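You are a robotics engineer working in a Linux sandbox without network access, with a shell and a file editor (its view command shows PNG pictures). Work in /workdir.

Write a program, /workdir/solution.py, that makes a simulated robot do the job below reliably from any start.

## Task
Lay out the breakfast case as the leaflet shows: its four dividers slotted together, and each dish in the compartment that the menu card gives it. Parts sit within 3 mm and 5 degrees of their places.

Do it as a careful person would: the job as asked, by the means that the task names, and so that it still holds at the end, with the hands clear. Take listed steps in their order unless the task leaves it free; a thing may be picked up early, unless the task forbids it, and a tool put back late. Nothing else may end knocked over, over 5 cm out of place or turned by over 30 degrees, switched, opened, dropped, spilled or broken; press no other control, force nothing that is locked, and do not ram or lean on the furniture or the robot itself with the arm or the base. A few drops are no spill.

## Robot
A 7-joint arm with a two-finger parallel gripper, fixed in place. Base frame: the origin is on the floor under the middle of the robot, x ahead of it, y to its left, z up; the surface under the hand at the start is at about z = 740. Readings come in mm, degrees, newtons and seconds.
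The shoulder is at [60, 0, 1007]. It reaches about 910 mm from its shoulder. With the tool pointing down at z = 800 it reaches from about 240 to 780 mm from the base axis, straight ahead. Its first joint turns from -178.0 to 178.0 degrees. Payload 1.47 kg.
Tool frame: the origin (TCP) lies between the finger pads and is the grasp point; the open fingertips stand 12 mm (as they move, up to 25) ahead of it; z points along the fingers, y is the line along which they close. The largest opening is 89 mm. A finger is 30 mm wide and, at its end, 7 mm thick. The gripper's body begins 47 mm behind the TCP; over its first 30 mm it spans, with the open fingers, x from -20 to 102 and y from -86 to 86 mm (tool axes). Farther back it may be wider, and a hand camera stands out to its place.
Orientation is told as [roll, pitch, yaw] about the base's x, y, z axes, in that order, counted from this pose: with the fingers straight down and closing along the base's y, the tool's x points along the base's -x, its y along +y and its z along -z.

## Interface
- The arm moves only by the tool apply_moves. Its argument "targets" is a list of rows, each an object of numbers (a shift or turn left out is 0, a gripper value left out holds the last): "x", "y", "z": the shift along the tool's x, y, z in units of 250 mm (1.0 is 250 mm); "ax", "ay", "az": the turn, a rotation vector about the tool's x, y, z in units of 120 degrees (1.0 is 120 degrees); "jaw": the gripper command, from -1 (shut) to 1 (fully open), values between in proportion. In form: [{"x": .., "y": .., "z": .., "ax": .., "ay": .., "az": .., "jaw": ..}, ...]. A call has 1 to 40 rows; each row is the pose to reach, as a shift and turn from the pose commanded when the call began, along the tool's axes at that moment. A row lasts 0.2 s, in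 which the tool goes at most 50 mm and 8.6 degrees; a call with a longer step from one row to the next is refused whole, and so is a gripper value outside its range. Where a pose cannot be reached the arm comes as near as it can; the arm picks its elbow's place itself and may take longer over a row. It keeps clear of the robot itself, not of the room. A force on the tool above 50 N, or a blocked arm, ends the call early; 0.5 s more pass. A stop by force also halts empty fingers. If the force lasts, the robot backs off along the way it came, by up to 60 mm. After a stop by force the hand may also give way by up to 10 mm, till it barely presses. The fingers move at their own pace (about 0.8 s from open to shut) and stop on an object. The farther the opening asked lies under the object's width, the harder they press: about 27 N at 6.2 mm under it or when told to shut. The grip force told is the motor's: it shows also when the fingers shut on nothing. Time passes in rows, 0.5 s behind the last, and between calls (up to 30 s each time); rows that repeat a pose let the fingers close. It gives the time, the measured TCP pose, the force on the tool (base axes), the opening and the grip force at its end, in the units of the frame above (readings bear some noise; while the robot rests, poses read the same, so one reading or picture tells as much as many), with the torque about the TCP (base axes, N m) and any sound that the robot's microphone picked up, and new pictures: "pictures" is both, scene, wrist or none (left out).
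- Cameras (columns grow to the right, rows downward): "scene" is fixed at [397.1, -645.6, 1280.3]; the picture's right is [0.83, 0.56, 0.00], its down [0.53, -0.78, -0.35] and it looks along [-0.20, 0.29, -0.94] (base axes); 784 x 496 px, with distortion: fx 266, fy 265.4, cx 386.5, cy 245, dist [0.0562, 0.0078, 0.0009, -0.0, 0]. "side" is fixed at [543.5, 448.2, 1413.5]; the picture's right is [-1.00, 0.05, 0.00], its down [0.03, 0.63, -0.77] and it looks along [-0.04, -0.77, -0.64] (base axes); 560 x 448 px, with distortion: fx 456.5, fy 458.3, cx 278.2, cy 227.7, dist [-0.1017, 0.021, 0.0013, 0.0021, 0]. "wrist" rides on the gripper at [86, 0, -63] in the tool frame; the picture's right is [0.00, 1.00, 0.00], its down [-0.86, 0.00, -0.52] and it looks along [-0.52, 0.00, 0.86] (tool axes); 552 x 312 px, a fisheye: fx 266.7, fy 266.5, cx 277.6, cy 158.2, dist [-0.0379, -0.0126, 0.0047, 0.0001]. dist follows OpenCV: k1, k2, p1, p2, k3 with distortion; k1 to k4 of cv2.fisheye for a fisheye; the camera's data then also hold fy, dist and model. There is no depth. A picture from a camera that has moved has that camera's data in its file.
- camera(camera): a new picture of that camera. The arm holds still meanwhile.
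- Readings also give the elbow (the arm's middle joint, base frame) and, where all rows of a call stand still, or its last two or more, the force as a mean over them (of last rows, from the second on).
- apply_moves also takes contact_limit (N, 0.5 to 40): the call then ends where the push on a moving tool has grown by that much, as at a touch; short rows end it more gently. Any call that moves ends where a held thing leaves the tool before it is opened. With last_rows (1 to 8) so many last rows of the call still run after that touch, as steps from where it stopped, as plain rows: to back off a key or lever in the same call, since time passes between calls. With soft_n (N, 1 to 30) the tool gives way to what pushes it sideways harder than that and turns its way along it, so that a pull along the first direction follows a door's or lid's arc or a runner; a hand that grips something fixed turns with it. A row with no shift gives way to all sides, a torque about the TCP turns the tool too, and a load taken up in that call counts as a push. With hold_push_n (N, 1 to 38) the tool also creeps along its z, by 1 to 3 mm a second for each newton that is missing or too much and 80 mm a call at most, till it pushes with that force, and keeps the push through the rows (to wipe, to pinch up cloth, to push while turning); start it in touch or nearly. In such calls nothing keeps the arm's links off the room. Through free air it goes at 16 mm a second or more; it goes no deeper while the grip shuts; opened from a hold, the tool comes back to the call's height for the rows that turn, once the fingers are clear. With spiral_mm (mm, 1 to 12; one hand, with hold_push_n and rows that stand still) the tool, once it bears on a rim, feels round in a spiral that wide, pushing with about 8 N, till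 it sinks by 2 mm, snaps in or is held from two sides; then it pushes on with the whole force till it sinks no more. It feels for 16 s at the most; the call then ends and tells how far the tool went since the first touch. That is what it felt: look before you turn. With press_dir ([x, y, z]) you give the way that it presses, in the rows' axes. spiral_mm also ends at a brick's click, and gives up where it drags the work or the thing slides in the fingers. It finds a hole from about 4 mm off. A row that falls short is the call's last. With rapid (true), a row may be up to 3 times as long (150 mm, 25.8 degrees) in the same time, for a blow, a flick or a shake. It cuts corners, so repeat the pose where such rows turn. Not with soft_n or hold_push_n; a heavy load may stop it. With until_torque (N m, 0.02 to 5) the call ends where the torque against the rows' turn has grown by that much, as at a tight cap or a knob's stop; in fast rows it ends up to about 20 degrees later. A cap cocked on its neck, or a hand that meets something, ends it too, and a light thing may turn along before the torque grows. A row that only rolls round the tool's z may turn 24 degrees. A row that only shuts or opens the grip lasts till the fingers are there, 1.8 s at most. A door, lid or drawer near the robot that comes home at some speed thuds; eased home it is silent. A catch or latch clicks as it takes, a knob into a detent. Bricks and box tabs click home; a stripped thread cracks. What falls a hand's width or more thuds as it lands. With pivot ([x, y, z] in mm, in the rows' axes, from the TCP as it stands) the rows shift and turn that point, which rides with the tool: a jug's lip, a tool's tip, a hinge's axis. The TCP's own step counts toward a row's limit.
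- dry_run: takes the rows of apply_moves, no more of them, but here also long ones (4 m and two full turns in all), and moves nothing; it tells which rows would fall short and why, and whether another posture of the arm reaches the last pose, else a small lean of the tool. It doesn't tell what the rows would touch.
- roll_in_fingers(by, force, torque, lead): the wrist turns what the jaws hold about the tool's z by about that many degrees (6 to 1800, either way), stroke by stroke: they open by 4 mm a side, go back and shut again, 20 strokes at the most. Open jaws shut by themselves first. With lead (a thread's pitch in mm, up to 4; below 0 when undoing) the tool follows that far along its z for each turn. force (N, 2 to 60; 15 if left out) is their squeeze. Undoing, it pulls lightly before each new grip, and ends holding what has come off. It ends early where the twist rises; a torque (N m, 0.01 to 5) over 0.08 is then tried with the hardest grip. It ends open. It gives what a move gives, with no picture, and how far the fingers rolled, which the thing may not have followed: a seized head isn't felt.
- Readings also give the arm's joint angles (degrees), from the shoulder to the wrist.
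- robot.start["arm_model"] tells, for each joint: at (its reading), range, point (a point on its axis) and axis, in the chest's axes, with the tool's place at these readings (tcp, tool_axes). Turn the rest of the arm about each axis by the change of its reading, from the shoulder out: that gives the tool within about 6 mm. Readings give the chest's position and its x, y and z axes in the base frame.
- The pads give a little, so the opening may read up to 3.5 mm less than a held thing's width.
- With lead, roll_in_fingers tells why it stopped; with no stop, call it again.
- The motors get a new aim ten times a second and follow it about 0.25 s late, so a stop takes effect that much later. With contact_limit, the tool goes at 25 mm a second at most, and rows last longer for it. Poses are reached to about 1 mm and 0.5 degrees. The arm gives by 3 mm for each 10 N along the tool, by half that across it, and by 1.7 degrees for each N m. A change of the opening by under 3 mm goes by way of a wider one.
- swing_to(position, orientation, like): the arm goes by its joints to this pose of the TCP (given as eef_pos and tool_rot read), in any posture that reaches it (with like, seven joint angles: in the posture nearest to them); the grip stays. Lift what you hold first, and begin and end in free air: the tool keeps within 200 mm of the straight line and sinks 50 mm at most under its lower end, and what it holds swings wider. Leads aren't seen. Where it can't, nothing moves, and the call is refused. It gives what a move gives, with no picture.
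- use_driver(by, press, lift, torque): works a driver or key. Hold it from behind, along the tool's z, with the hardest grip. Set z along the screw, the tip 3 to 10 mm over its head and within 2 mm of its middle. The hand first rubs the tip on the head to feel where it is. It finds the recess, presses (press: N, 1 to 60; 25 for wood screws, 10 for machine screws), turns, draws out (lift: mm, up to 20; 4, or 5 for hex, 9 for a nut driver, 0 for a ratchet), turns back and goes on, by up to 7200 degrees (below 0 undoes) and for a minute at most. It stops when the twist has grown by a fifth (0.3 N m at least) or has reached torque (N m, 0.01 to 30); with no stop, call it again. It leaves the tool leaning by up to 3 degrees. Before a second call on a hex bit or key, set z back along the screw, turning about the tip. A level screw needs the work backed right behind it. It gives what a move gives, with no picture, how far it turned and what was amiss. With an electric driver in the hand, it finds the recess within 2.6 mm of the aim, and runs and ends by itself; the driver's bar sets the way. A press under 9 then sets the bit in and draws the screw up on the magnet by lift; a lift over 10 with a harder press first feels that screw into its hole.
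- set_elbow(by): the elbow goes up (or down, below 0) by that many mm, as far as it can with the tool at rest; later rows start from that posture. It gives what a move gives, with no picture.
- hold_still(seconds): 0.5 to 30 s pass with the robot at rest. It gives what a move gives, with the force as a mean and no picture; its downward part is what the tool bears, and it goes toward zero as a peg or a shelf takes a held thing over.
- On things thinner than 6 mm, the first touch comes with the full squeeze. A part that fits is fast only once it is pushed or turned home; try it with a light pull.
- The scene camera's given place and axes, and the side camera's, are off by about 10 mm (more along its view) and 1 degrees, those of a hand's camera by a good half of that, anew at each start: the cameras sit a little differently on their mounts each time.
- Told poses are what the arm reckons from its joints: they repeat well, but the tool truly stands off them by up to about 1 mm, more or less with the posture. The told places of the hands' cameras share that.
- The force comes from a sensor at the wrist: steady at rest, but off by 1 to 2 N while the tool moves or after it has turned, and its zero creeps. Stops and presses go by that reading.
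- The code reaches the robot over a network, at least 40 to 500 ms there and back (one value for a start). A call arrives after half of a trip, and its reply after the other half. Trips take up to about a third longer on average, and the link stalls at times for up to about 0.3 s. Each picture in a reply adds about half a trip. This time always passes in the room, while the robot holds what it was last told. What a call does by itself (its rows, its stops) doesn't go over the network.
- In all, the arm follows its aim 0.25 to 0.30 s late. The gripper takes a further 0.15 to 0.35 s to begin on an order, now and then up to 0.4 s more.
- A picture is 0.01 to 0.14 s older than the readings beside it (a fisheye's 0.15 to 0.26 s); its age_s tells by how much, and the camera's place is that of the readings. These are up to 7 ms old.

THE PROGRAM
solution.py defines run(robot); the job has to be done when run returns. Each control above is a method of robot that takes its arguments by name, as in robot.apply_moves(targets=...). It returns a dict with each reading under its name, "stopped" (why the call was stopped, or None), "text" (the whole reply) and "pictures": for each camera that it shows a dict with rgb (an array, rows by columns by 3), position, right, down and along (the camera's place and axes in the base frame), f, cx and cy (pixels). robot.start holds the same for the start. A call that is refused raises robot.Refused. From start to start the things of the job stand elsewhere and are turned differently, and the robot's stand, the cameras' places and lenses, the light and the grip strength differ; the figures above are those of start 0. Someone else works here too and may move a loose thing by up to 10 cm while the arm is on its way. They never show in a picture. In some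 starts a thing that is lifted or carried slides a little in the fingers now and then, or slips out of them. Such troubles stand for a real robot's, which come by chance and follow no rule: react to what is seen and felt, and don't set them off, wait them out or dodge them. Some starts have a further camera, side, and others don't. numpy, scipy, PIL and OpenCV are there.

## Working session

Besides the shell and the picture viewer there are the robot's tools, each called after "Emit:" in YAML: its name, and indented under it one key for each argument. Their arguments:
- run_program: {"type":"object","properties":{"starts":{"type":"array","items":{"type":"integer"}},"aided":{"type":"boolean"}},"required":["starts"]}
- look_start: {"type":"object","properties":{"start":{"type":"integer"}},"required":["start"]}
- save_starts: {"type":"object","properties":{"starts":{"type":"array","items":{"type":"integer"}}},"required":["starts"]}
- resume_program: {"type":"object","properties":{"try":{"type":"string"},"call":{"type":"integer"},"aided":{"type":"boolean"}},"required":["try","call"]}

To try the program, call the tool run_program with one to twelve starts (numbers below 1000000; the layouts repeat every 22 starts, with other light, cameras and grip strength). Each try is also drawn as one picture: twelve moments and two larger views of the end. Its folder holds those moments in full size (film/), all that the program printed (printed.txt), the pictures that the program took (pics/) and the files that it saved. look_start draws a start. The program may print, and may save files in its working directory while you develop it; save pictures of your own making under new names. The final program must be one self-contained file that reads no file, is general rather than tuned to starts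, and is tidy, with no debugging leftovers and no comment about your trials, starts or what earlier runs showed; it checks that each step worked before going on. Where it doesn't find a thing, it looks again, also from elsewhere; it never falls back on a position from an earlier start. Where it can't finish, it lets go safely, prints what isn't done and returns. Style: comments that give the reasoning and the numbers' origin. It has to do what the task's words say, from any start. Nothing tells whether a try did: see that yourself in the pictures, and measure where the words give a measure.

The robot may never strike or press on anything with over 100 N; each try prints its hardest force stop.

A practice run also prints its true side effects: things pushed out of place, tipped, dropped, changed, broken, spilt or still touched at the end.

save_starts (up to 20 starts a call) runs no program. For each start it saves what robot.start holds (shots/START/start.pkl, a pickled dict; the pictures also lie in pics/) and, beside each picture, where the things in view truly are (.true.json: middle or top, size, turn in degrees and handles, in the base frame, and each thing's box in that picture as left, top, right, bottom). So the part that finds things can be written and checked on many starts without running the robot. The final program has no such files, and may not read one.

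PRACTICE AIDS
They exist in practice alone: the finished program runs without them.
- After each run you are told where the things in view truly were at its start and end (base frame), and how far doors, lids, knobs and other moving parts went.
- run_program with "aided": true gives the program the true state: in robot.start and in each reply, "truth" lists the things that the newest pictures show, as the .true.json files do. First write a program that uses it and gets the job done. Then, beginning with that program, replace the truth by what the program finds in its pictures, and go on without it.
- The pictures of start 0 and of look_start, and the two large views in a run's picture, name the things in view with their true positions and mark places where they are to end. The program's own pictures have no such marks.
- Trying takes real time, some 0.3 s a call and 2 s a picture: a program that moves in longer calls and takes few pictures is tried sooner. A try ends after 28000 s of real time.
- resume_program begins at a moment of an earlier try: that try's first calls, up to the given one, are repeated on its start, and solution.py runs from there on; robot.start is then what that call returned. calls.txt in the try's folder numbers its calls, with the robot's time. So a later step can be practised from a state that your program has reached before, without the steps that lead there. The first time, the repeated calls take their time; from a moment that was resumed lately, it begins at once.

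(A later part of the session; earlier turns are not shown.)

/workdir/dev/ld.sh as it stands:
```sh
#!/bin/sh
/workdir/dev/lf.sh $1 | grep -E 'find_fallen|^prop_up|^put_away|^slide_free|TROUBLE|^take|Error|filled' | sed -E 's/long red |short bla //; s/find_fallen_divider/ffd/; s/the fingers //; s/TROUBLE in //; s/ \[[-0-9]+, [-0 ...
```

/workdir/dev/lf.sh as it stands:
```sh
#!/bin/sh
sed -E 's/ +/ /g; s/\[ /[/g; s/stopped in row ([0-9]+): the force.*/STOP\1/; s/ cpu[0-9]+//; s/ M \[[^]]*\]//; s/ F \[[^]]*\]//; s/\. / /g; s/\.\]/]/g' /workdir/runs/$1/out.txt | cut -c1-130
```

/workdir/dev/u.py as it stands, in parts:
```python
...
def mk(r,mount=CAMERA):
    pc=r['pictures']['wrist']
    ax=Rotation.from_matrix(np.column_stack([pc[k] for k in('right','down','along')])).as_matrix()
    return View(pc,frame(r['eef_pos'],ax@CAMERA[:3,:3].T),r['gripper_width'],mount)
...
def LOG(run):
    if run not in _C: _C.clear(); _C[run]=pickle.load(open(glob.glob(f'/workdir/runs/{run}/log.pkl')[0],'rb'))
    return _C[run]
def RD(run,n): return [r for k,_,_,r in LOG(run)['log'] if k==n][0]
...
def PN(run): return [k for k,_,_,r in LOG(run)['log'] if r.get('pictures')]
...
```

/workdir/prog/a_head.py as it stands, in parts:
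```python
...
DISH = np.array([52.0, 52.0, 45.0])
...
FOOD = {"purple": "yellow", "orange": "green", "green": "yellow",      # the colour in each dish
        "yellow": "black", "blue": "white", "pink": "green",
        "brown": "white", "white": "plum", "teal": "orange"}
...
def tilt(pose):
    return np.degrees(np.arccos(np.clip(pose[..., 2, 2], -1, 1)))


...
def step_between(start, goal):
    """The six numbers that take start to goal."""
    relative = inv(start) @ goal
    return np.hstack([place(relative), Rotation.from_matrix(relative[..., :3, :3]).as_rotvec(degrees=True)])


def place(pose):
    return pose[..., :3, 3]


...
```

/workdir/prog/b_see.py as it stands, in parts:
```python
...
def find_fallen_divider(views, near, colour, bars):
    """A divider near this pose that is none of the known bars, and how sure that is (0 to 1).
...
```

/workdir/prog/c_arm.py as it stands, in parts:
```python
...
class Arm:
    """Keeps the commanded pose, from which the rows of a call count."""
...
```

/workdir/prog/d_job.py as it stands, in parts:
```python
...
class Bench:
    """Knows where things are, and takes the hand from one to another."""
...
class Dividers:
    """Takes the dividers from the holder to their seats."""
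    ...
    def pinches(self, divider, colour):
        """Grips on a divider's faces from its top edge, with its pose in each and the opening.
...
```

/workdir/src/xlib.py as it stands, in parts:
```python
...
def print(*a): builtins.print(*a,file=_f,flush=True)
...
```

```bash
cd /workdir; for r in 150 157 151; do echo == $r; dev/ld.sh 037_start$r | cut -c1-3000; done; cat dev/debug.py; cat dev/drop4.py
```

```text
== 150
take_stock #0;take red #31; slot_in DROP; filled {-26r, 26b, 78b}; ffd #62 [638 -389 774] t7 q0.56 err [-1.3 -0.3 1.4] 0.0 tilt 7;put_away red #62; filled {-78r, -26r, 26b, 78b};take red #85;take red #103; slot_in DROP; filled {26b, 78b}; ffd #133 [577 -308 771] t41 q0.48 ; ffd #144 [626 -281 782] t11 q0.56 err [-1.1 0 1.2] -0.1 tilt 11;put_away red #144; filled {-78r, 26b, 78b};take red #169;take black #187; slot_in DROP; filled {78b}; ffd #219 [589 -426 784] t24 q0.64 err [0.1 1.8 1 ] 0.1 tilt 21;put_away black #219; filled {-78b, 78b};take black #245;take black #263; slot_in DROP; filled {}; ffd #295 [697 -292 743] t86 q0.58 err [-0.7 0.1 0.2] -0.2 tilt 90;slide_free black #295; ffd #313 [733 -302 743] t88 q0.69 err [-0.3 -0.3 0.3] -0.5 tilt 90;slide_free black #313; ffd #331 [719 -290 743] t87 q0.69 err [-0.4 -0.3 1.4] -0.3 tilt 90;prop_up black #331; ffd #352 [481 -392 775] t89 q0.62 err [-0.5 -1.7 0.3] 0.3 tilt 90;prop_up black #352; ffd #373 [481 -392 774] t89 q0.55 err [0 -0.9 0.5] 0.1 tilt 90;prop_up black #373; ffd #394 [481 -392 774] t86 q0.63 err [-0.2 -1.3 0.4] 0.1 tilt 90;prop_up black #394; ffd #415 [481 -393 774] t89 q0.63 err [-0.6 -1.3 0.2] -0.1 tilt 90;prop_up black #415; recover it could not be brought back into the holder; filled {}; ffd #446 [481 -392 774] t88 q0.64 err [0.3 -1.1 0.5] 0.2 tilt 90;prop_up black #446; ffd #465 [481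 -392 774] t92 q0.63 err [-0.1 -1.1 0.4] 0.1 tilt 90;prop_up black #465; ffd #486 [481 -392 774] t88 q0.63 err [-0 -1.5 0.2] -0.2 tilt 90;prop_up black #486; ffd #507 [481 -392 774] t90 q0.60 err [-0.2 -1 1 ] 0.4 tilt 90;prop_up black #507; ffd #528 [481 -392 774] t90 q0.63 err [-0.6 -1.3 0 ] -0.6 tilt 90;prop_up black #528; ffd #549 [480 -392 774] t86 q0.62 err [-0.1 -1.4 0.6] 0.1 tilt 90;prop_up black #549; ffd #570 [481 -392 774] t89 q0.63 err [-0.4 -1.4 0.4] 0.0 tilt 90;prop_up black #570; recover it could not be brought back into the holder; filled {}; ffd #601 [481 -393 774] t90 q0.59 err [-0.8 -1 0.3] 0.1 tilt 90;prop_up black #601; ffd #620 [480 -392 774] t87 q0.62 err [-0.2 -1.2 0.7] -0.4 tilt 90;prop_up black #620; ffd #641 [480 -392 774] t90 q0.63 err [-0 -1.1 0.6] -0.6 tilt 90;prop_up black #641; ffd #662 [480 -392 774] t89 q0.60 err [-0.1 -1 0.8] 0.3 tilt 90;prop_up black #662; ffd #683 [481 -393 774] t90 q0.63 err [0.2 -1.3 0.5] -0.1 tilt 90;prop_up black #683; ffd #704 [480 -393 774] t87 q0.62 err [-0.6 -1.3 0.7] 0.4 tilt 90;prop_up black #704; ffd #725 [480 -392 774] t85 q0.62 err [-0.1 -1.3 1 ] -0.1 tilt 90;prop_up black #725; recover it could not be brought back into the holder; filled {}; ffd #757 [481 -391 774] t90 q0.64 err [0.1 -1.4 0.3] 0.4 tilt 90;prop_up black #757; ffd #777 [481 -393 774] t90 q0.63 err [-0.5 -1.5 0.2] 0.4 tilt 90;prop_up black #777; ffd #798 [480 -392 775] t88 q0.63 err [-0.2 -1.6 0.6] 0.1 tilt 90;prop_up black #798; ffd #819 [480 -392 774] t85 q0.62 err [0.2 -1.4 1 ] -0.2 tilt 90;prop_up black #819; ffd #840 [480 -393 775] t86 q0.62 err [0 -1.7 1 ] -0.3 til
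== 157
take_stock #0;take red #32; slot_in DROP; filled {-26r, 26b, 78b}; ffd #63 [668 122 772] t35 q0.45 err [-1.4 -6.9 -6.1] -0.0 tilt 7; ffd #73 [659 122 774] t7 q0.55 err [-0.6 -0.1 1.4] 0.1 tilt 7;put_away red #73; filled {-78r, -26r, 26b, 78b};take red #98;take red #115; slot_in DROP; filled {26b, 78b}; ffd #145 [595 248 780] t6 q0.56 err [0.4 0.4 1.2] 0.3 tilt 6;put_away red #145; filled {-78r, 26b, 78b};take red #169;take black #186; slot_in DROP; filled {78b}; ffd #216 [640 234 768] t69 q0.51 err [-1 3 0.5] 0.5 tilt 82; ffd #226 [641 234 767] t83 q0.52 err [-0.8 1.6 0 ] 0.2 tilt 82;prop_up black #226; ffd #244 [553 7 777] t100 q0.63 err [-0.3 -1.7 0.1] 0.7 tilt 91;prop_up black #244; ffd #262 [552 7 776] t100 q0.65 err [0.3 -1 -0 ] -0.3 tilt 91;prop_up black #262; ffd #280 [551 7 776] t99 q0.66 err [0.1 -1 -0.2] -0.6 tilt 91;prop_up black #280; ffd #298 [551 7 776] t100 q0.66 err [-0.4 -0.8 -0.3] -0.3 tilt 91;prop_up black #298; ffd #316 [551 7 776] t102 q0.66 err [0.4 -0.7 -0.1] -0.5 tilt 91;prop_up black #316; ffd #334 [552 7 776] t100 q0.66 err [0.2 -1.3 -0 ] -0.2 tilt 91;prop_up black #334; recover it could not be brought back into the holder; filled {78b}; ffd #364 [551 7 776] t100 q0.66 err [-0.4 -1.2 0.5] -0.3 tilt 91;prop_up black #364; ffd #382 [551 7 776] t101 q0.66 err [-0.1 -1.1 -0.2] -0.3 tilt 91;prop_up black #382; ffd #400 [551 7 776] t99 q0.66 err [-0.6 -1 -0 ] -0.3 tilt 91;prop_up black #400; ffd #418 [551 7 776] t98 q0.66 err [-0.2 -1.3 0.1] -0.5 tilt 91;prop_up black #418; ffd #436 [551 7 776] t98 q0.66 err [-0.2 -1.4 0.2] -0.2 tilt 91;prop_up black #436; ffd #454 [551 7 776] t99 q0.66 err [-0.7 -1.2 0.5] -0.4 tilt 91;prop_up black #454; ffd #472 [551 7 776] t99 q0.66 err [-0.5 -1 0.8] -0.0 tilt 91;prop_up black #472; recover it could not be brought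 back into the holder; filled {78b}; ffd #501 [552 7 776] t101 q0.66 err [-0.6 -0.9 -0.3] -0.5 tilt 91;prop_up black #501; ffd #519 [551 7 776] t101 q0.66 err [-0.5 -1 -0.3] 0.0 tilt 91;prop_up black #519; ffd #537 [551 7 776] t99 q0.65 err [-0.6 -1.1 0.5] -0.2 tilt 91;prop_up black #537; ffd #555 [551 7 776] t100 q0.66 err [-0.4 -1.1 0.1] -0.3 tilt 91;prop_up black #555; ffd #573 [552 7 776] t101 q0.66 err [0.2 -0.8 0.6] -0.4 tilt 91;prop_up black #573; ffd #591 [552 7 776] t103 q0.65 err [-0.6 -0.9 -0.6] 0.2 tilt 91;prop_up black #591; ffd #609 [551 7 776] t100 q0.66 err [0.1 -1 -0 ] -0.3 tilt 91;prop_up black #609; recover it could not be brought back into the holder; filled {78b}; ffd #638 [552 7 776] t101 q0.65 err [0.2 -0.9 0.2] -0.3 tilt 91;prop_up black #638; ffd #656 [550 7 776] t100 q0.66 err [-0.7 -2.3 -0.3] -0.4 tilt 91;prop_up black #656; ffd #674 [551 8 776] t101 q0.66 err [-0.4 -1 0 ] 0.2 tilt 91;prop_up black #674; ffd #692 [552 7 776] t101 q0.66 err [-0.6 -0.9 -0.3] -0.6 tilt 91;prop_up black #692; ffd #710 [551 6 776] t100 q0.65 err [-0.7 -1.1 0.3] -0.2 tilt 91;prop_up black #710; ffd #728 [551 7 776] t100 q0.66 err [0.2 -0.8 0.7] -0.6 tilt 91;prop_up black #728; 
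== 151
take_stock #0;take red #31; slot_in DROP; filled {-26r, 26b, 78b}; ffd #61 [529 288 780] t5 q0.59 err [0.6 0.7 1.8] 0.6 tilt 5;put_away red #61; filled {-78r, -26r, 26b, 78b};take red #85;take red #106; slot_in DROP; filled {26b, 78b}; ffd #136 [512 148 775] t7 q0.57 err [1 -0 2] 0.7 tilt 7;put_away red #136; filled {-78r, 26b, 78b};take red #160;take black #178; slot_in DROP; filled {78b}; ffd #208 [598 272 777] t84 q0.60 err [0.9 1.4 -1 ] 0.0 tilt 87;prop_up black #208; ffd #227 [475 209 777] t100 q0.65 err [0.4 -1.6 0.7] 0.4 tilt 92;prop_up black #227; ffd #245 [473 208 777] t100 q0.64 err [0.8 -2.6 0.2] -0.0 tilt 92;prop_up black #245; ffd #263 [474 208 777] t98 q0.65 err [0.5 -1.6 0.7] -0.4 tilt 92;prop_up black #263; ffd #281 [474 209 777] t99 q0.66 err [1.2 -2.6 0.8] -0.1 tilt 92;prop_up black #281; ffd #299 [473 208 776] t99 q0.65 err [1 -2.3 1.6] 0.1 tilt 92;prop_up black #299; ffd #317 [473 208 776] t94 q0.64 err [1.1 -2.1 0.4] -0.4 tilt 92;put_away black #317; filled {-78b, 78b}; recover it could not be brought back into the holder; filled {-78b, 78b};take black #353;take black #372; slot_in DROP; filled {}; ffd #405 [608 195 778] t87 q0.68 err [1 2.1 -0.2] 0.3 tilt 92;prop_up black #405; ffd #425 [608 25 774] t94 q0.66 err [0.9 1.4 -0.6] 0.4 tilt 90;put_away black #425; filled {-78b};take black #450;take green #471;take orange #489;take purple #506; set_down DROP; find_fallen_dish #527 [548 -311 765] t87 q0.67 purple di err [-0 0.1 1.9] tilt 87; find_fallen_dish #537 [548 -311 765] t88 q0.68 purple di err [-0.1 0.2 1.3] tilt 87; find_fallen_dish #557 [500 -349 763] t3 q0.62 purple di err [-1.5 1.4 1 ] tilt 0;take purple #557;take pink #573;take blue #590;take yellow #608;take teal #625;take white #642; set_down DROP; find_fallen_dish #660 [570 81 804]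 t102 q0.59 white dis err [-0.2 -6.2 -2.1] tilt 53; find_fallen_dish #669 [564 73 813] t103 q0.63 white dis err [8.5 4.2 -3.8] tilt 53; find_fallen_dish #678 [564 73 812] t102 q0.63 white dis err [7.4 4.5 -3.6] tilt 53; turn_up did not shut on it; find_fallen_dish #694 [565 74 803] t56 q0.77 white dis err [0.5 0.5 1.1] tilt 57; find_fallen_dish #704 [309 115 833] t110 q0.35 ; find_fallen_dish #723 [566 74 804] t52 q0.77 white dis err [0.4 0.4 1.7] tilt 57; find_fallen_dish #734 [311 114 835] t116 q0.33 ; find_fallen_dish #749 [565 75 804] t58 q0.84 white dis err [-0.2 0.9 1.7] tilt 57; find_fallen_dish #760 [562 71 812] t102 q0.64 white dis err [8.4 3.4 -2.9] tilt 57; find_fallen_dish #769 [561 72 812] t98 q0.64 white dis err [8.8 2.8 -3.8] tilt 57; find_fallen_dish #788 [535 -212 765] t95 q0.49 white dis err [-0.6 -1.9 -2.1] tilt 87; find_fallen_dish #797 [534 -212 766] t90 q0.52 white dis err [-1.8 -2 -0.9] tilt 87; find_fallen_dish #816 [523 -223 765] t85 q0.53 white dis err [-1.4 -2 0.2] tilt 87; find_fallen_dish #825 [524 -223 766] t87 q0.55 white dis err [-1.7 -1.8 -0.9] tilt 87; find_fallen_dish #844 [526 -226 758] t0 q0.56 white dis err [0.6 0.6 -3.7] tilt 0;take white #844;take b


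# ===== development only =====
import pickle as _pk, traceback as _tb, time as _tm
np.set_printoptions(suppress=True, linewidth=200)
_f = open('out.txt', 'w'); _LOG = []; _S = {'truth': [], 'all': {}, 'n': 0}
def _p(*a): print(*a, file=_f, flush=True)
class _Proxy:
    def __init__(s, r): s._r = r; s.start = r.start; s.Refused = r.Refused
    def __getattr__(s, name):
        def call(**kw):
            try: r = getattr(s._r, name)(**kw)
            except s.Refused as e: _p('  REFUSED', name, str(e)[:150]); raise
            _S['n'] += 1
            if r.get('pictures'): _S['truth'] = r.get('truth', []); _S['pic'] = _S['n']
            _LOG.append((_S['n'], name, {k: v for k, v in kw.items() if k != 'targets'}, r))
            snd = [l for l in r['text'].split('\n') if 'sound' in l or 'heard' in l]
            if r['stopped'] or snd or 'contact_limit' in kw or 'out of reach' in r['text']:
                _p('  #%d t%.0f' % (_S['n'], r['t']), r['eef_pos'], 'F', r['wrist_force'], 'M', r['moment'], 'w', r['gripper_width'], (r['stopped'] or '')[:50], snd or '', 'OUTOFREACH' if 'out of reach' in r['text'] else '')
            return r
        return call
def _err(pose, kinds=('dish', 'divider', 'case', 'holder')):
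    c = [o for o in _S['truth'] if o['name'].endswith(kinds)]
    if not c: return ''
    o = min(c, key=lambda o: norm(np.array(o['centre']) - place(pose)))
    d = pose[:3, :3].T @ (place(pose) - o['centre'])
    if norm(d) > 40: return ''
    return '%s err %s %s tilt %s' % (o['name'][:9], d.round(1), '' if 'dish' in o['name'] else round((heading(pose[:3, 0]) - o['yaw'] + 90) % 180 - 90, 1), o['tilt'])
def _wrapf(name):
    f = globals()[name]
    def g(*a, **k):
        if _S.get('in'): return f(*a, **k)
        _S['in'] = 1
        if 'fallen' in name: _S.setdefault('calls', []).append((name, _S['pic'], len(a[0]), a[1].astype(np.float32), *a[2:]))
        try: r = f(*a, **k)
        finally: _S['in'] = 0
        d = step_between(a[1], r[0]).round(1) if 'find' not in name else 't%.0f' % tilt(r[0])
        _p('   ', name, '#%d' % _S.get('pic', 0), place(r[0]).round(), d, 'q%.2f' % r[1], _err(r[0], ('case',)) if name == 'fit' else _err(r[0], ('dish', 'divider', 'holder')))
        return r
    globals()[name] = g
for _n in ('find', 'trace', 'fit', 'find_fallen_dish', 'find_fallen_divider', 'settle_divider'): _wrapf(_n)
_rm = read_menu
def read_menu(*a):
    r = _rm(*a); _p('  menu', ' '.join(r[0]), '%.2f' % r[1]); return r
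_ch = cheapest
def cheapest(plans):
    plans = list(plans); c = min([p[0] for p in plans], default=np.inf)
    if c > 40: _p('    cost %.0f' % c)
    return _ch(plans)
def _wrapm(cls, name):
    f = getattr(cls, name)
    def g(self, *a, **k):
        _p(name, *[x for x in a if isinstance(x, str)], '#%d cpu%.0f' % (_S['n'], _tm.process_time()), coordinates(self.arm.pose).round().astype(int).tolist())
        _S[cls.__name__] = self; b = _S['job'] = getattr(self, 'bench', self)
        if name in ('lay', 'recover'):
            st = {k: v for k, v in vars(b).items() if k not in ('arm', 'views')}
            _S.setdefault('states', {})[_S['n']] = _pk.dumps((st, {k: v for k, v in vars(self.arm).items() if k not in ('robot', 'reading')}, getattr(_S.get('Dividers'), 'seated', [])))
        try: r = f(self, *a, **k)
        except Trouble as e:
            if not hasattr(e, 'told'): _p('  TROUBLE in', name, str(e)[:90]); e.told = 1
            raise
        if name == 'find_case': _p('  mount', step_between(CAMERA, self.arm.mount).round(2), _err(self.case, ('case',)))
        if isinstance(r, float): _p('  -> %.1f' % r)
        if name == 'count': _p('  filled', b.filled)
        if name == 'inspect': _p('  astray', r, [round(float(apart(b.things[c][0], self.cell(c))), 1) for c in FOOD])
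        return r
    setattr(cls, name, g)
for _c in (Bench, Dividers, Dishes):
    for _n in 'put let_go survey look_round find_case take_stock take lower slot_in press_home lay count prop_up slide_free put_away recover set_down inspect turn_up'.split():
        if _n in vars(_c): _wrapm(_c, _n)
_run = run
def run(robot):
    try: _run(_Proxy(robot))
    except Exception: _p(_tb.format_exc()); print('EXC', _tb.format_exc()[-200:])
    finally:
        j = _S.get('job')
        _p('END t', _LOG[-1][3]['t'], 'calls', _S['n'], 'cpu', _tm.process_time())
        _pk.dump(dict(log=_LOG, mount=j.arm.mount, case=j.case, menu=j.menu, things=j.things, states=_S.get('states'), calls=_S.get('calls', [])), open('log.pkl', 'wb'))


# practice: drop some things on the way
_rng = np.random.default_rng()
_follow = Arm.follow; _D = {'k': 0, 'when': None}
_PLAN = {'div': (0, 1, 2, 3), 'dish': set(4 + _rng.choice(9, 3, replace=False))}
def _arm(cls):
    lay = cls.lay
    def g(self, again, *a):
        if not again:
            _D['when'] = int(_rng.choice([0, 1, 1])) if _D['k'] in _PLAN['dish'] else 2 if _D['k'] in _PLAN['div'] else None
            _D['k'] += 1
        return lay(self, again, *a)
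    cls.lay = g
_arm(Dividers); _arm(Dishes)
def _follow2(self, poses, **o):
    if len(self.load) and _D['when'] is not None:
        _D['when'] -= 1
        if _D['when'] < 0:
            _D['when'] = None
            n = len(poses); j = int(_rng.integers(max(1, min(2, n - 1)), n + 1)); poses = np.array(poses)[:j + 3]
            kick = _rng.choice([-1, 1]) * _rng.uniform(10, 30) * (self.opening > 30)
            poses = np.array([*poses, *[poses[-1]] * (j + 3 - len(poses))])
            if n < 6: poses = np.array([p @ shift(y=kick * max(0, i - j + 1)) for i, p in enumerate(poses)])
            rows = [dict(zip(("x", "y", "z", "ax", "ay", "az"), row), jaw=2 * (self.opening + 9 * (i >= j)) / WIDEST - 1) for i, row in enumerate((step_between(self.pose, poses) / np.repeat([250, 120], 3)).tolist())]
            self.reading = self.robot.apply_moves(targets=rows[:40]); self.pose = poses[:40][-1]; self.opening += 9
            self.load = np.zeros((0, 3))
            raise Trouble("DROP")
    return _follow(self, poses, **o)
Arm.follow = _follow2
```

```bash
cd /workdir; cat prog/a_head.py; cat prog/c_arm.py
```

```text
"""Lays out the breakfast case: long dividers, short dividers, then the dishes row by row.

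Everything is found with the wrist camera, whose mount is first calibrated on the case. Each
part is looked at just before it is gripped, measured in the hand, lowered to a touch and
checked in its place. A part that is lost on the way is sought, set right and laid again.

Lengths are in mm, angles in degrees, forces in N. A pose is a 4 x 4 matrix in the base frame.
A spread is how far a pose may be off, as three shifts and three turns in its own frame.
"""
import itertools
from collections import namedtuple
from contextlib import suppress
from functools import cache

import cv2
import numpy as np
from numpy.linalg import inv, norm
from scipy.ndimage import gaussian_filter1d
from scipy.optimize import linear_sum_assignment
from scipy.spatial.transform import Rotation

# ---------------------------------------------------------------------------------------------
# The kit, as measured on its parts. A part's frame lies at its middle, z up, x along its length.

TABLE = 740.0
CASE = np.array([222.0, 204.0, 30.0])
WALL = 6.0
FLOOR = 8.0                       # the case's floor, and the holder's slots, above the table
CELL = np.array([72.0, 66.0])     # from one compartment to the next
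HOLDER = np.array([120.0, 200.0, 16.0])
SLOTS = {-78: "red", -26: "red", 26: "black", 78: "black"}             # along the holder's y
DIVIDER = {"red": np.array([209.0, 6.0, 26.0]), "black": np.array([190.0, 6.0, 26.0])}
DISH = np.array([52.0, 52.0, 45.0])
LYING = 87                        # the tilt of a dish on its side, as it narrows toward its foot
FOOD = {"purple": "yellow", "orange": "green", "green": "yellow",      # the colour in each dish
        "yellow": "black", "blue": "white", "pink": "green",
        "brown": "white", "white": "plum", "teal": "orange"}
BOARD_SLOPE = 62                  # the leaflet and the menu card lean back on struts
LEAFLET = (420, 305)              # width, and length up the slope
CARD = (180, 216)


class Trouble(Exception):
    """A step did not work."""


# ---------------------------------------------------------------------------------------------
# Geometry. The helpers take single poses and stacks of poses alike.

UP = np.array([0.0, 0.0, 1.0])
MIDDLE = np.zeros((1, 3))


def unit(v):
    return v / np.maximum(norm(v, axis=-1, keepdims=True), 1e-9)


def wrap(angle):
    return (angle + 180) % 360 - 180


def heading(v):
    return np.degrees(np.arctan2(v[..., 1], v[..., 0]))


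def tilt(pose):
    return np.degrees(np.arccos(np.clip(pose[..., 2, 2], -1, 1)))


def grid(*axes):
    """All combinations of these values, a row for each."""
    return np.array(list(itertools.product(*axes)), float)


def circle(radius, z, count):
    angle = np.linspace(0, 2 * np.pi, count, endpoint=False)
    return np.column_stack([radius * np.cos(angle), radius * np.sin(angle), np.full(count, z)])


def frame(origin, axes=np.eye(3)):
    pose = np.zeros(np.broadcast_shapes(np.shape(origin)[:-1], axes.shape[:-2]) + (4, 4))
    pose[..., :3, :3], pose[..., :3, 3], pose[..., 3, 3] = axes, origin, 1
    return pose


def shift(x=0.0, y=0.0, z=0.0):
    return frame([x, y, z])


def turn(x=0.0, y=0.0, z=0.0):
    """The pose of a rotation vector."""
    return frame(np.zeros(3), cv2.Rodrigues(np.radians([x, y, z]))[0])


def stepped(pose, step):
    """The pose after a shift and a turn (six numbers) in its own frame."""
    return pose @ frame(step[..., :3], Rotation.from_rotvec(np.radians(step[..., 3:])).as_matrix())


def step_between(start, goal):
    """The six numbers that take start to goal."""
    relative = inv(start) @ goal
    return np.hstack([place(relative), Rotation.from_matrix(relative[..., :3, :3]).as_rotvec(degrees=True)])


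def place(pose):
    return pose[..., :3, 3]


def apart(a, b):
    return norm(place(a) - place(b), axis=-1)


def apply(pose, points):
    return points @ np.swapaxes(pose[..., :3, :3], -1, -2) + place(pose)[..., None, :]


def gap(points, pose, size):
    """How far points are from a box, or from a dish; below zero inside."""
    local = abs(apply(inv(pose), points))
    if size is DISH:
        local[..., :2] = norm(local[..., :2], axis=-1, keepdims=True) * [1, 0]
    beyond = local - size / 2
    return norm(np.maximum(beyond, 0), axis=-1) + np.minimum(beyond.max(-1), 0)


def board_block(foot, width, length):
    """A leaning board with the room behind it, as a box."""
    return foot @ turn(x=BOARD_SLOPE) @ shift(0, length / 2, -150), np.array([width, length, 300.0])


# ---------------------------------------------------------------------------------------------
# The robot's shape, from its description.

SHOULDER = np.array([60.0, 0.0, 1007.0])
UNTURNED = turn(y=180)            # the tool's pose at zero roll, pitch and yaw
DOWN = turn(x=180)                # fingers down, with the camera toward +x
BOTH_WAYS = np.array([turn(), turn(z=180)])                            # the two fingers are alike
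CAMERA = shift(86, 0, -63.4) @ turn(y=-31.14) @ turn(z=90)             # in the tool's frame
WIDEST = 89.0
NEAREST = 185.0                   # the least reach from the shoulder


def azimuth(pose):
    return heading(place(pose) - SHOULDER)


def reach(pose):
    return norm((place(pose) - SHOULDER)[..., :2], axis=-1)


def fingertip(opening):
    """How far the tips stand ahead of the TCP: the links swing them back as they open."""
    return np.interp(opening, [0, 24, 44, 70, WIDEST], [24.5, 25, 23.7, 19, 12])


def finger_blocks(opening):
    """The corners of each finger's plate (30 by 7), and of its rib and link as the camera sees them."""
    pad, tip = opening / 2, fingertip(opening)
    plate = grid([-15, 15], [pad, pad + 7], [tip, tip - 31])
    rib = grid([-7, 7], [pad, pad + 14], [tip - 6, tip - 60])
    link = np.vstack([grid([-15, 15], [pad + 2, pad + 20], [tip - 32, tip - 80]),
                      grid([-15, 15], [pad + 50], [tip - 62, tip - 90])])
    return [block * [1, side, 1] for side in (-1, 1) for block in (plate, rib, link)]


# ---------------------------------------------------------------------------------------------
# Moving. Ways are laid out round the base, so that they neither cross it nor wind up the wrist.

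CRUISE = 865.0                    # a carried dish then passes 15 mm over the dishes in the case


def pose_at(angle, radius, z, twist=0.0, roll=0.0, pitch=0.0):
    """A tool pose. Without twist the camera is on the far side; pitch raises the camera's side."""
    return (shift(*SHOULDER[:2]) @ turn(z=angle) @ shift(radius, 0, z)
            @ turn(z=-twist) @ turn(x=roll) @ turn(y=-pitch) @ DOWN)


def coordinates(pose):
    """The numbers that give this pose in pose_at."""
    yaw, roll, pitch = Rotation.from_matrix((pose @ DOWN)[..., :3, :3]).as_euler("ZXY", degrees=True).T
    return np.array([azimuth(pose), reach(pose), pose[..., 2, 3], wrap(azimuth(pose) - yaw), roll, -pitch])


def at_height(pose, z):
    return shift(z=z - pose[2, 3]) @ pose


def way(start, goal, step, bow=0.0):
    """Poses from start to goal, bowed toward the base, at most step mm and a row's 8 degrees apart."""
    first, last = coordinates(start), coordinates(goal)
    inward = np.array([0, -bow, 0, 0, 0, 0])
    count = 1
    while True:
        poses = np.array([pose_at(*first + share * (last - first) + np.sin(np.pi * share) * inward)
                          for share in np.linspace(0, 1, count + 1)])
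        turns = Rotation.from_matrix((inv(poses[:-1]) @ poses[1:])[:, :3, :3]).magnitude()
        excess = max(apart(poses[:-1], poses[1:]).max() / step, np.degrees(turns.max()) / 8)
        if excess <= 1:
            return poses[1:]
        count = int(count * excess) + 1


def reachable(poses):
    """Whether the arm takes these poses with the elbow up, short of its joints' ends.

    From the arm model: the upper arm is 298 long and the forearm 351; the wrist's centre lies
    247 behind the TCP and 76 off the tool's axis, on the side that the forearm comes from.
    """
    tool_x, tool_z = poses[..., :3, 0], poses[..., :3, 2]
    flange = place(poses) - 247 * tool_z - SHOULDER
    forearm = unit(flange * [1, 1, 0])
    for _ in range(8):
        bend = np.sum(forearm * tool_z, -1, keepdims=True)
        side = unit(forearm - bend * tool_z)
        wrist = flange - 76 * side
        span = norm(wrist, axis=-1, keepdims=True)
        slope = (np.arcsin(wrist[..., 2:] / span)
                 - np.arccos(np.clip((span ** 2 + 351 ** 2 - 298 ** 2) / (2 * 351 * span), -1, 1)))
        forearm = unit(wrist * [1, 1, 0]) * np.cos(slope) + UP * np.sin(slope)
    # The wrist stays well bent, and bent downward: if it straightens, the forearm spins round.
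    downward = -np.sum(unit(tool_z - bend * forearm) * unit(UP - np.sin(slope) * forearm), -1)
    bent = (bend[..., 0] < np.cos(np.radians(20))) & (downward > np.cos(np.radians(72)))
    unwound = np.sum(side * tool_x, -1) > np.cos(np.radians(150))
    return bent & unwound & (span[..., 0] < 298 + 351 - 8) & (norm(flange[..., :2], axis=-1) > NEAREST)


def overhead(pose):
    """The pose at cruising height or above, drawn toward the base if the reach asks for it."""
    angle, radius, z, *turns = coordinates(pose)
    poses = np.array([pose_at(angle, radius - inward, max(z, CRUISE), *turns) for inward in range(0, 250, 5)])
    return poses[reachable(poses).argmax()]


@cache
def hand(opening):
    """Points on the hand's surface: the fingers, the camera and the body up to the wrist."""
    fingers = [(block[:, None] + block).reshape(-1, 3) / 2 for block in finger_blocks(opening)]
    body = [circle(radius, z, 12) for radius, z in ((50, -80), (80, -140), (60, -200), (70, -260))]
    return np.unique(np.vstack([*fingers, grid([50, 102], [-40, 0, 40], [-47, -110]), *body]), axis=0)


def clearance(poses, points, obstacles):
    """For each pose, the least distance of these points on the tool from the obstacles."""
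    points = apply(poses, points)
    room = np.full(points.shape[:-2], np.inf)
    for obstacle in obstacles:
        room = np.minimum(room, gap(points, *obstacle).min(-1))
    return room


class Arm:
    """Keeps the commanded pose, from which the rows of a call count."""

    def __init__(self, robot):
        self.robot, self.reading = robot, robot.start
        self.pose, self.opening, self.mount = self.measured(), WIDEST, CAMERA
        self.load = np.zeros((0, 3))                              # points on what is held
        self.origin = None                                        # the pose and opening it was taken with
        self.tried = []                                           # grips begun since the last one that held

    def measured(self):
        axes = Rotation.from_euler("xyz", self.reading["tool_rot"], degrees=True).as_matrix()
        return frame(self.reading["eef_pos"], axes) @ UNTURNED

    def width(self):
        return self.reading["gripper_width"]

    def holds(self):
        return len(self.load) > 0

    def follow(self, poses, **options):
        """Runs through the poses, a row for each; True if a touch has ended that early."""
        # A call takes 40 rows, in units of 250 mm and 120 degrees.
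        for batch in np.array_split(poses, (len(poses) + 39) // 40):
            rows = [dict(zip(("x", "y", "z", "ax", "ay", "az"), row), jaw=2 * self.opening / WIDEST - 1)
                    for row in (step_between(self.pose, batch) / np.repeat([250, 120], 3)).tolist()]
            try:
                self.reading = self.robot.apply_moves(targets=rows, **options)
            except self.robot.Refused as refusal:
                raise Trouble(f"a move was refused ({refusal})") from refusal
            stop = self.reading["stopped"] or ""
            if "left the tool" in stop or self.holds() and self.width() < self.opening + 2:
                self.pose = self.measured()
                self.release(self.origin[1])
                raise Trouble("it slipped out of the fingers")
            if "on the row's line" in stop:                       # a touch: the aim rests on the way
                line = unit(place(batch[-1]) - place(self.pose))
                nearest = batch[apart(batch, self.measured()).argmin()]
                self.pose = shift(*line * (line @ (place(self.measured()) - place(nearest)))) @ nearest
                return True
            if stop or "out of reach" in self.reading["text"]:
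                self.pose = self.measured()
                raise Trouble(stop or "it is out of reach")
            self.pose = batch[-1]
        return False

    def go(self, goal, step=30):
        self.follow(way(self.pose, goal, step))

    def feel(self, goal, force, step):
        """Goes toward the goal till the push has grown by this force; True if it has."""
        return self.follow(way(self.pose, goal, step), contact_limit=force)

    def rise(self):
        if self.pose[2, 3] < CRUISE - 1:
            self.go(overhead(self.pose), 20)

    def set_fingers(self, opening):
        self.opening = opening
        self.follow([self.pose] * 2)

    def grip(self, width, load):
        self.origin = self.pose, self.opening
        self.set_fingers(max(0, width - 7))                       # that far under, it grips fully
        if not -4.5 < self.width() - width < 2.5:                 # the pads give by up to 3.5
            self.release(self.origin[1])
            raise Trouble("the fingers did not shut on it")
        self.load, self.tried = load, []

    def distrust(self, grips):
        """A cost for grips within 20 (mm and degrees) of failed ones, so that the next try differs."""
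        return sum(80 * (norm(step_between(failed, grips), axis=1) < 20)
                   for grip in self.tried for failed in grip @ BOTH_WAYS)

    def release(self, opening):
        self.load = np.zeros((0, 3))
        self.set_fingers(opening)

    def look(self):
        """A view from here. The row at rest outlasts the picture's age."""
        self.follow([self.pose], pictures="wrist")
        picture = self.reading["pictures"]["wrist"]
        # The camera's axes are told more finely than the tool's angles.
        axes = np.column_stack([picture[axis] for axis in ("right", "down", "along")]) @ CAMERA[:3, :3].T
        tool = frame(self.reading["eef_pos"], Rotation.from_matrix(axes).as_matrix())
        return View(picture, tool, self.width(), self.mount)

    def swing(self, goal):
        """Goes by the joints, to the posture with the elbow straight up; by rows if refused."""
        angle, _, _, twist, _, _ = coordinates(goal).tolist()
        angles = Rotation.from_matrix((goal @ UNTURNED)[:3, :3]).as_euler("xyz", degrees=True)
        try:
            self.reading = self.robot.swing_to(position=place(goal).tolist(), orientation=angles.tolist(),
                                               like=[angle, 0, 0, 105, 0, 75, twist])
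            self.pose = self.measured() if self.reading["stopped"] else goal
        except self.robot.Refused:
            self.go(goal)

    def raise_elbow(self):
        """Rows let the elbow drift to the side, which costs reach and room for the wrist."""
        if abs(self.reading["joint angles"][2]) > 12 or abs(self.reading["joint angles"][4]) > 100:
            self.swing(self.pose)
```

```bash
cd /workdir; grep -n "def " prog/b_see.py; sed -n '/^def settle_divider/,/^def find_fallen_dish/p' prog/b_see.py | head -120; cat dev/mkres.py; cat dev/g1.py | head -40; cat dev/mkv.py
```

```text
17:def ramp(value, zero, one):
24:    def __init__(self, picture, tool, opening, mount, ignored=()):
42:    def pixels(self, points):
52:    def beside(self, blocks):
60:    def shows(self, colour):
85:    def colour_at(self, poses, probe):
90:    def contrast(self, these, those):
95:    def outline(self, pose, edges):
103:    def match(self, pose, edges, span):
129:def pieces(boxes):
135:def sample(image, pixels):
139:def facing(poses, points, normals):
145:def likeness(views, poses, probes):
163:def search(score, seeds, spread):
181:def find(views, seeds, probes, spread):
186:def trace(views, pose, edges, spread):
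190:    def score(poses):
205:def adjust(views, seen_from, edges, spread, spans, x=None):
211:    def misses(x):
231:def fit(views, pose, edges, spread, spans=(6, 4, 3, 2)):
237:def seeds_around(middle, radius, spacing, heights, yaws=(0,)):
251:def level_edges(points, tangents):
256:def rectangle(length, width, z, count):
264:def ring_edges(radius, z, normals, beyond):
268:def joined(*parts):
272:def silhouette(*parts):
278:def case_rim(inset, count):
282:def on_board(colour, points):
288:def around(middles, offsets):
320:def dish_probes(colour):
330:def fallen_probes(colour):
340:def find_fallen_dish(views, spots, colour):
345:    def best(guesses):
366:def top_edges(colour):
373:def divider_probes(colour):
383:def divider_edges(colour):
400:def settle_divider(views, bar, colour):
402:    def best(poses, spread):
413:def find_fallen_divider(views, near, colour, bars):
421:    def score(poses, known):
432:    def unexplained(pose):
449:def holder_probes(filled):
462:def read_menu(views, card):
471:def calibrate(views, case):
476:    def seen_from(view, x):
def settle_divider(views, bar, colour):
    """How a divider that runs along this pose's x lies, and the contrast of its outline."""
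    def best(poses, spread):
        # Only its notches tell top from bottom; where they are hidden, upright is the likelier.
        return max((trace(views, pose, edges, spread) for pose in poses),
                   key=lambda guess: guess[1] + .03 * min(guess[0][2, 2], 0))

    edges = divider_edges(colour)
    starts = [bar @ shift(x) @ turn(x=roll) for x, roll in grid([-28, 0, 28], [-90, -45, 0, 45, 90])]
    bar, _ = best(starts, [6, 2.5, 4, 15, 2.5, 1.5])
    return best([bar @ turn(x=roll) for roll in (-15, 0, 15, 165, 180, 195)], [8, 1.5, 1.5, 8, 1, .7])


def find_fallen_divider(views, near, colour, bars):
    """A divider near this pose that is none of the known bars, and how sure that is (0 to 1).

    It is first sought as a line of its colour that differs from what lies on both sides of it.
    """
    line = grid(np.linspace(-.46, .46, 10) * DIVIDER[colour][0], [0], [0])
    clears = [view.beside(pieces(bars)) for view in views]

    def score(poses, known):
        points, aside = apply(poses, line), 18 * unit(np.cross(UP, poses[:, None, :3, 0]))
        fits = []
        for view in views:
            left, middle, right = (view.pixels(apply(inv(view.camera), points + side * aside))
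                                   for side in (-1, 0, 1))
            fits.append((.3 + .7 * np.nan_to_num(sample(view.shows(colour), middle), nan=1))
                        * np.sqrt(view.contrast(middle, left) * view.contrast(middle, right)))
        free = np.all([gap(points, *bar) > 4 for bar in known], 0)
        return np.sqrt(np.where(free, np.mean(fits, 0), .1)).mean(1)

    def unexplained(pose):
        """The share of its outline that lies off the known bars: over half for a real one."""
        outlines = [view.outline(inv(view.camera) @ pose, divider_edges(colour))[1] for view in views]
        off = [sample(clear, at[None]) for clear, at in zip(clears, outlines) if len(at)]
        return np.hstack(off).mean() if off else 0

    # From the table up to the top of one that stands on the case's rim.
    seeds = seeds_around(place(near), 130, 9, TABLE + np.array([6, 20, 34, 48]), range(0, 180, 5))
    tried = []
    for _ in range(3):
        bar, _ = search(lambda poses: score(poses, bars + tried), seeds, [6, 3, 5, 0, 4, 2])
        tried.append((bar, DIVIDER[colour]))
    poses, contrasts = zip(*(settle_divider(views, bar, colour) for bar, _ in tried))
    scores = score(np.array(poses), bars) * contrasts * [ramp(unexplained(pose), 0, .5) for pose in poses]
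    return poses[scores.argmax()], scores.max()


def holder_probes(filled):
    """The holder, with a divider of the given colour in each of the given slots."""
    top = HOLDER[2] / 2
    probes = [Probe("wood", grid([-52, -20, 20, 52], [-92, -52, 0, 52, 92], [top])),
              Probe("white", np.vstack([grid([-72, 72], [-52, 0, 52], [-top]),
                                        grid([-40, 0, 40], [-125, 125], [-top])])),
              Probe("not pale", grid([-50, -20, 20, 50], SLOTS, [top]))]
    for slot, colour in filled.items():
        length, _, height = DIVIDER[colour]
        probes.append(Probe(colour, grid(np.linspace(-.47, .47, 10) * length, [slot], [height - 4])))
    return probes


def read_menu(views, card):
    """The colours of the card's nine discs, back row first and from left to right."""
    colours = list(FOOD)
    fits = [[likeness(views, card[None], [on_board(colour, disc + circle(10, 0, 8))])[0]
             for colour in colours] for disc in DISCS]
    discs, chosen = linear_sum_assignment(np.log(fits), maximize=True)
    return [colours[k] for k in chosen], np.array(fits)[discs, chosen].min()


def calibrate(views, case):
    """The camera's true mount and the case's pose, from views of the case with the hand turned.

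    An error of the mount turns with the hand while the case stays, which tells the two apart.
    """
    def seen_from(view, x):
        return inv(view.tool @ stepped(CAMERA, x[:6])) @ stepped(case, x[6:])

    spread = [8, 8, 12, 1, 1, 1, 20, 20, 0, 0, 0, 5]              # twice the mount's told error
    # The outer edge goes first: from far off the two edges of the rim cannot be told apart.
    x, _ = adjust(views, seen_from, case_rim(0, 42), spread, (24, 16, 10, 6, 4))
    x, agreement = adjust(views, seen_from, CASE_EDGES, spread, (3, 2, 2), x)
    return stepped(CAMERA, x[:6]), stepped(case, x[6:]), agreement


# usage: mkres.py RUN:CALL ... -> dev/resume.py; picks the state by the TCP position, lays that one divider
import sys,pickle,base64
out={}
for a in sys.argv[1:]:
    run,call=a.split(':'); d=pickle.load(open(f'/workdir/runs/{run}/log.pkl','rb'))
    out[tuple(d['log'][int(call)-1][3]['eef_pos'])]=d['states'][int(call)]
blob=base64.b64encode(pickle.dumps(out)).decode()
open('/workdir/dev/resume.py','w').write(f'''

import base64 as _b64
def lay_out(bench):
    table = _pk.loads(_b64.b64decode("{blob}"))
    st, arm, seated = _pk.loads(table[min(table, key=lambda p: norm(p - place(bench.arm.pose)))])
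    vars(bench).update(st); bench.arm.mount = arm["mount"]; bench.arm.opening = arm["opening"]
    dividers = Dividers(bench); dividers.seated = seated
    name, seat = list(SEATS.items())[len(seated)]
    _S["job"] = bench
    return ["rest skipped"] if attempt(bench, name[:5], dividers.lay, *seat, again=True) else [name]
''')
from u import *
from multiprocessing import Pool
C=pickle.load(open('divcases.pkl','rb'))
for d in sum((pickle.load(open(f,'rb')) for f in sorted(glob.glob('drops0*.pkl'))),[]):
    if d['cur'] in DIVIDER and d['o']:
        o=d['o']; case=d['case']
        bars=[(case @ shift(*side * (CASE - WALL) / 2), np.where(side, WALL, CASE)) for side in circle(1, 0, 4).round()]
        T={tuple(x['centre']):x for r in d['rs'] for x in r['truth'] if x['name'].endswith('divider') and norm(np.array(x['centre'])-o['centre'])>3}
        bars+=[(tp(x),DIVIDER[x['name'].split()[1]]) for x in T.values()]
        C.append(dict(rs=d['rs'],mount=d['mount'],mid=np.array(d['at']),cur=d['cur'],bars=bars,o=o,id=(d['run'],d['ns'][-1]),case=case))
for d in C: d['bars']=[(p@turn(z=90),s[[1,0,2]]) if s[1]>s[0] else (p,s) for p,s in d['bars']]
def f(i):
    d=C[i];o=d['o']; vs=[mk(r,d['mount']) for r in d['rs']]
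    t=time.time(); p,q=find_fallen_divider(vs,frame(d['mid']),d['cur'],d['bars']); t=time.time()-t
    e=p[:3,:3].T@(place(p)-o['centre']); dt=tilt(p)-o['tilt']; dy=(heading(p[:3,0])-o['yaw']+90)%180-90
    return dict(i=i,c=d['cur'][0],t=o['tilt'],far=round(norm(d['mid'][:2]-o['centre'][:2])),q=round(float(q),2),e=e.round().astype(int).tolist(),dt=round(dt),dy=round(dy),s=t,p=p)
if __name__=='__main__':
    with Pool(2) as P: R=P.map(f,list(map(int,sys.argv[1:])) or range(len(C)),1)
    ok=lambda r:abs(r['e'][0])<7 and norm(r['e'][1:])<5 and abs(r['dt'])<20 and abs(r['dy'])<3
    print('good',sum(map(ok,R)),'of',len(R),'time %.0f'%np.mean([r['s'] for r in R]),sorted(r['q'] for r in R if ok(r)))
    for r in R:
        if not ok(r): print(*[v for k,v in r.items() if k not in 'sp'])
    pickle.dump(R,open('g1.pkl','wb'))
from u import *
C=[]
for d in sorted(glob.glob('/workdir/runs/0*')):
    R=d.split('/')[-1]
    if R<'014' or not os.path.exists(d+'/log.pkl'): continue
    if 'find_fallen_divider' not in open(d+'/out.txt').read(): continue
    seen=[]
    for c in LOG(R).get('calls',[]):
        if c[0]!='find_fallen_divider': continue
        rs=[RD(R,n) for n in [k for k in PN(R) if k<=c[1]][-c[2]:]]
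        if 'truth' not in rs[0]: continue
        bars=c[5]
        near=[RD(R,n) for n in PN(R) if c[1]-25<=n<=c[1]]
        os_=[o for r in rs for o in r['truth'] if o['name'].endswith(c[4]+' divider') and min(norm(place(b[0])-o['centre']) for b in bars)>12]
        o=os_[-1] if os_ else None
        mid=place(c[3]).mean(0)
        key=(tuple(o['centre']) if o else None,tuple((mid/30).round()))
        if key in seen: continue
        seen.append(key)
        C.append(dict(rs=rs,mount=LOG(R)['mount'],mid=mid,cur=c[4],bars=bars,o=o,id=(R,c[1]),case=LOG(R)['case'],holder=LOG(R)['things']['holder'][0]))
        print(len(C)-1,R[:3],R[9:],c[1],c[4],o and (np.int32(o['centre']).tolist(),o['tilt'],round(norm(mid[:2]-o['centre'][:2]))))
pickle.dump(C,open('divcases.pkl','wb'))
```

```bash
cd /workdir/dev; cat u.py; cat > h1.py <<'E'
from u import *
import copy
def state(run,call):
    d=LOG(run); k=max(n for n in d['states'] if n<=call)
    st,arm,seated=pickle.loads(d['states'][k])
    b=Bench.__new__(Bench); vars(b).update(st); b.arm=Arm.__new__(Arm); vars(b.arm).update(arm); b.arm.tried=[]
    b.things={n:(p,DISH if n in FOOD else s) for n,(p,s) in b.things.items()}
    D=Dividers(b); D.seated=seated
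    return D
def seen(run,call):
    c=[c for c in LOG(run)['calls'] if c[1]==call][0]
    rs=[RD(run,n) for n in [k for k in PN(run) if k<=c[1]][-c[2]:]]
    vs=[mk(r,LOG(run)['mount']) for r in rs]
    return vs,c
if __name__=='__main__':
  out={}
  for run,call,st in (('037_start150',446,446),('037_start157',364,364),('037_start151',281,345)):
    D=state(run,st); vs,c=seen(run,call)
    if '151' in run: D.bench.filled={78:'black'}
    p,q=find_fallen_divider(vs,c[3].astype(float),c[4],c[5])
    out[run]=(p,st)
    print(run,place(p).round(),tilt(p),q,D.bench.filled,len(D.seated), 'rel',step_between(D.bench.case,p).round())
    print(len(list(D.pinches(p,'black'))))
  pickle.dump(out,open('h1.pkl','wb'))
E
python3 h1.py
```

```text
import sys,glob,os,time; sys.path[:0]=['/workdir','/workdir/dev']
exec(''.join(open(f).read() for f in sorted(glob.glob('/workdir/prog/[a-y]_*.py'))))
from dr import *
def mk(r,mount=CAMERA):
    pc=r['pictures']['wrist']
    ax=Rotation.from_matrix(np.column_stack([pc[k] for k in('right','down','along')])).as_matrix()
    return View(pc,frame(r['eef_pos'],ax@CAMERA[:3,:3].T),r['gripper_width'],mount)
def tp(o): return shift(*o['centre'])@turn(z=o['yaw'])
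def wpx(v,pose,pts): return v.pixels(apply(inv(v.camera)@pose,pts))
def d6(a,b):
    d=inv(a)@b; return np.r_[place(d),Rotation.from_matrix(d[:3,:3]).as_rotvec(degrees=True)]
CAL=pickle.load(open('/workdir/dev/cal.pkl','rb'))
def nearest(r,name):
    c=[o for o in r['truth'] if o['name'].endswith(name)]
    return min(c,key=lambda o:norm(np.array(o['centre'])[:2]-r['eef_pos'][:2])) if c else None
def rep(tag,E,extra=''):
    E=np.array(E); print(tag,len(E),'mean',E.mean(0).round(2),'sd',E.std(0).round(2),'min',E.min(0).round(2),'max',E.max(0).round(2),extra)
rnd=np.random.default_rng(1)
_C={}
def LOG(run):
    if run not in _C: _C.clear(); _C[run]=pickle.load(open(glob.glob(f'/workdir/runs/{run}/log.pkl')[0],'rb'))
    return _C[run]
def RD(run,n): return [r for k,_,_,r in LOG(run)['log'] if k==n][0]
def V(run,n): return mk(RD(run,n),LOG(run)['mount'])
def PN(run): return [k for k,_,_,r in LOG(run)['log'] if r.get('pictures')]
class Fake:
    Refused=KeyError
    def __init__(s,r): s.start=r
def state(R,n):
    L=LOG(R); k=max(x for x in L['states'] if x<=n); st,arm,seated=pickle.loads(L['states'][k])
    b=Bench(Fake(RD(R,k))); vars(b).update(st); vars(b.arm).update(arm)
    if isinstance(b.filled,list): b.filled={k:v for i,(k,v) in enumerate(SLOTS.items()) if i in b.filled}
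    for c in FOOD: b.things[c]=b.things[c][0],DISH
    dv=Dividers(b); dv.seated=seated
    return b,dv,Dishes(b)
037_start150 [ 481. -392.  774.] 87.68901398254253 0.6390033541902992 {} 3 rel [  84.  -77.   19.  -41.   99. -103.]
0
037_start157 [551.   7. 776.] 100.30513252905408 0.6567778048021898 {78: 'black'} 2 rel [ 85. -76.  21. -65.  90. -71.]
0
037_start151 [473. 209. 777.] 99.26091833984601 0.6562373857826737 {78: 'black'} 2 rel [-85. -77.  22. -54. -99.  81.]
0
```

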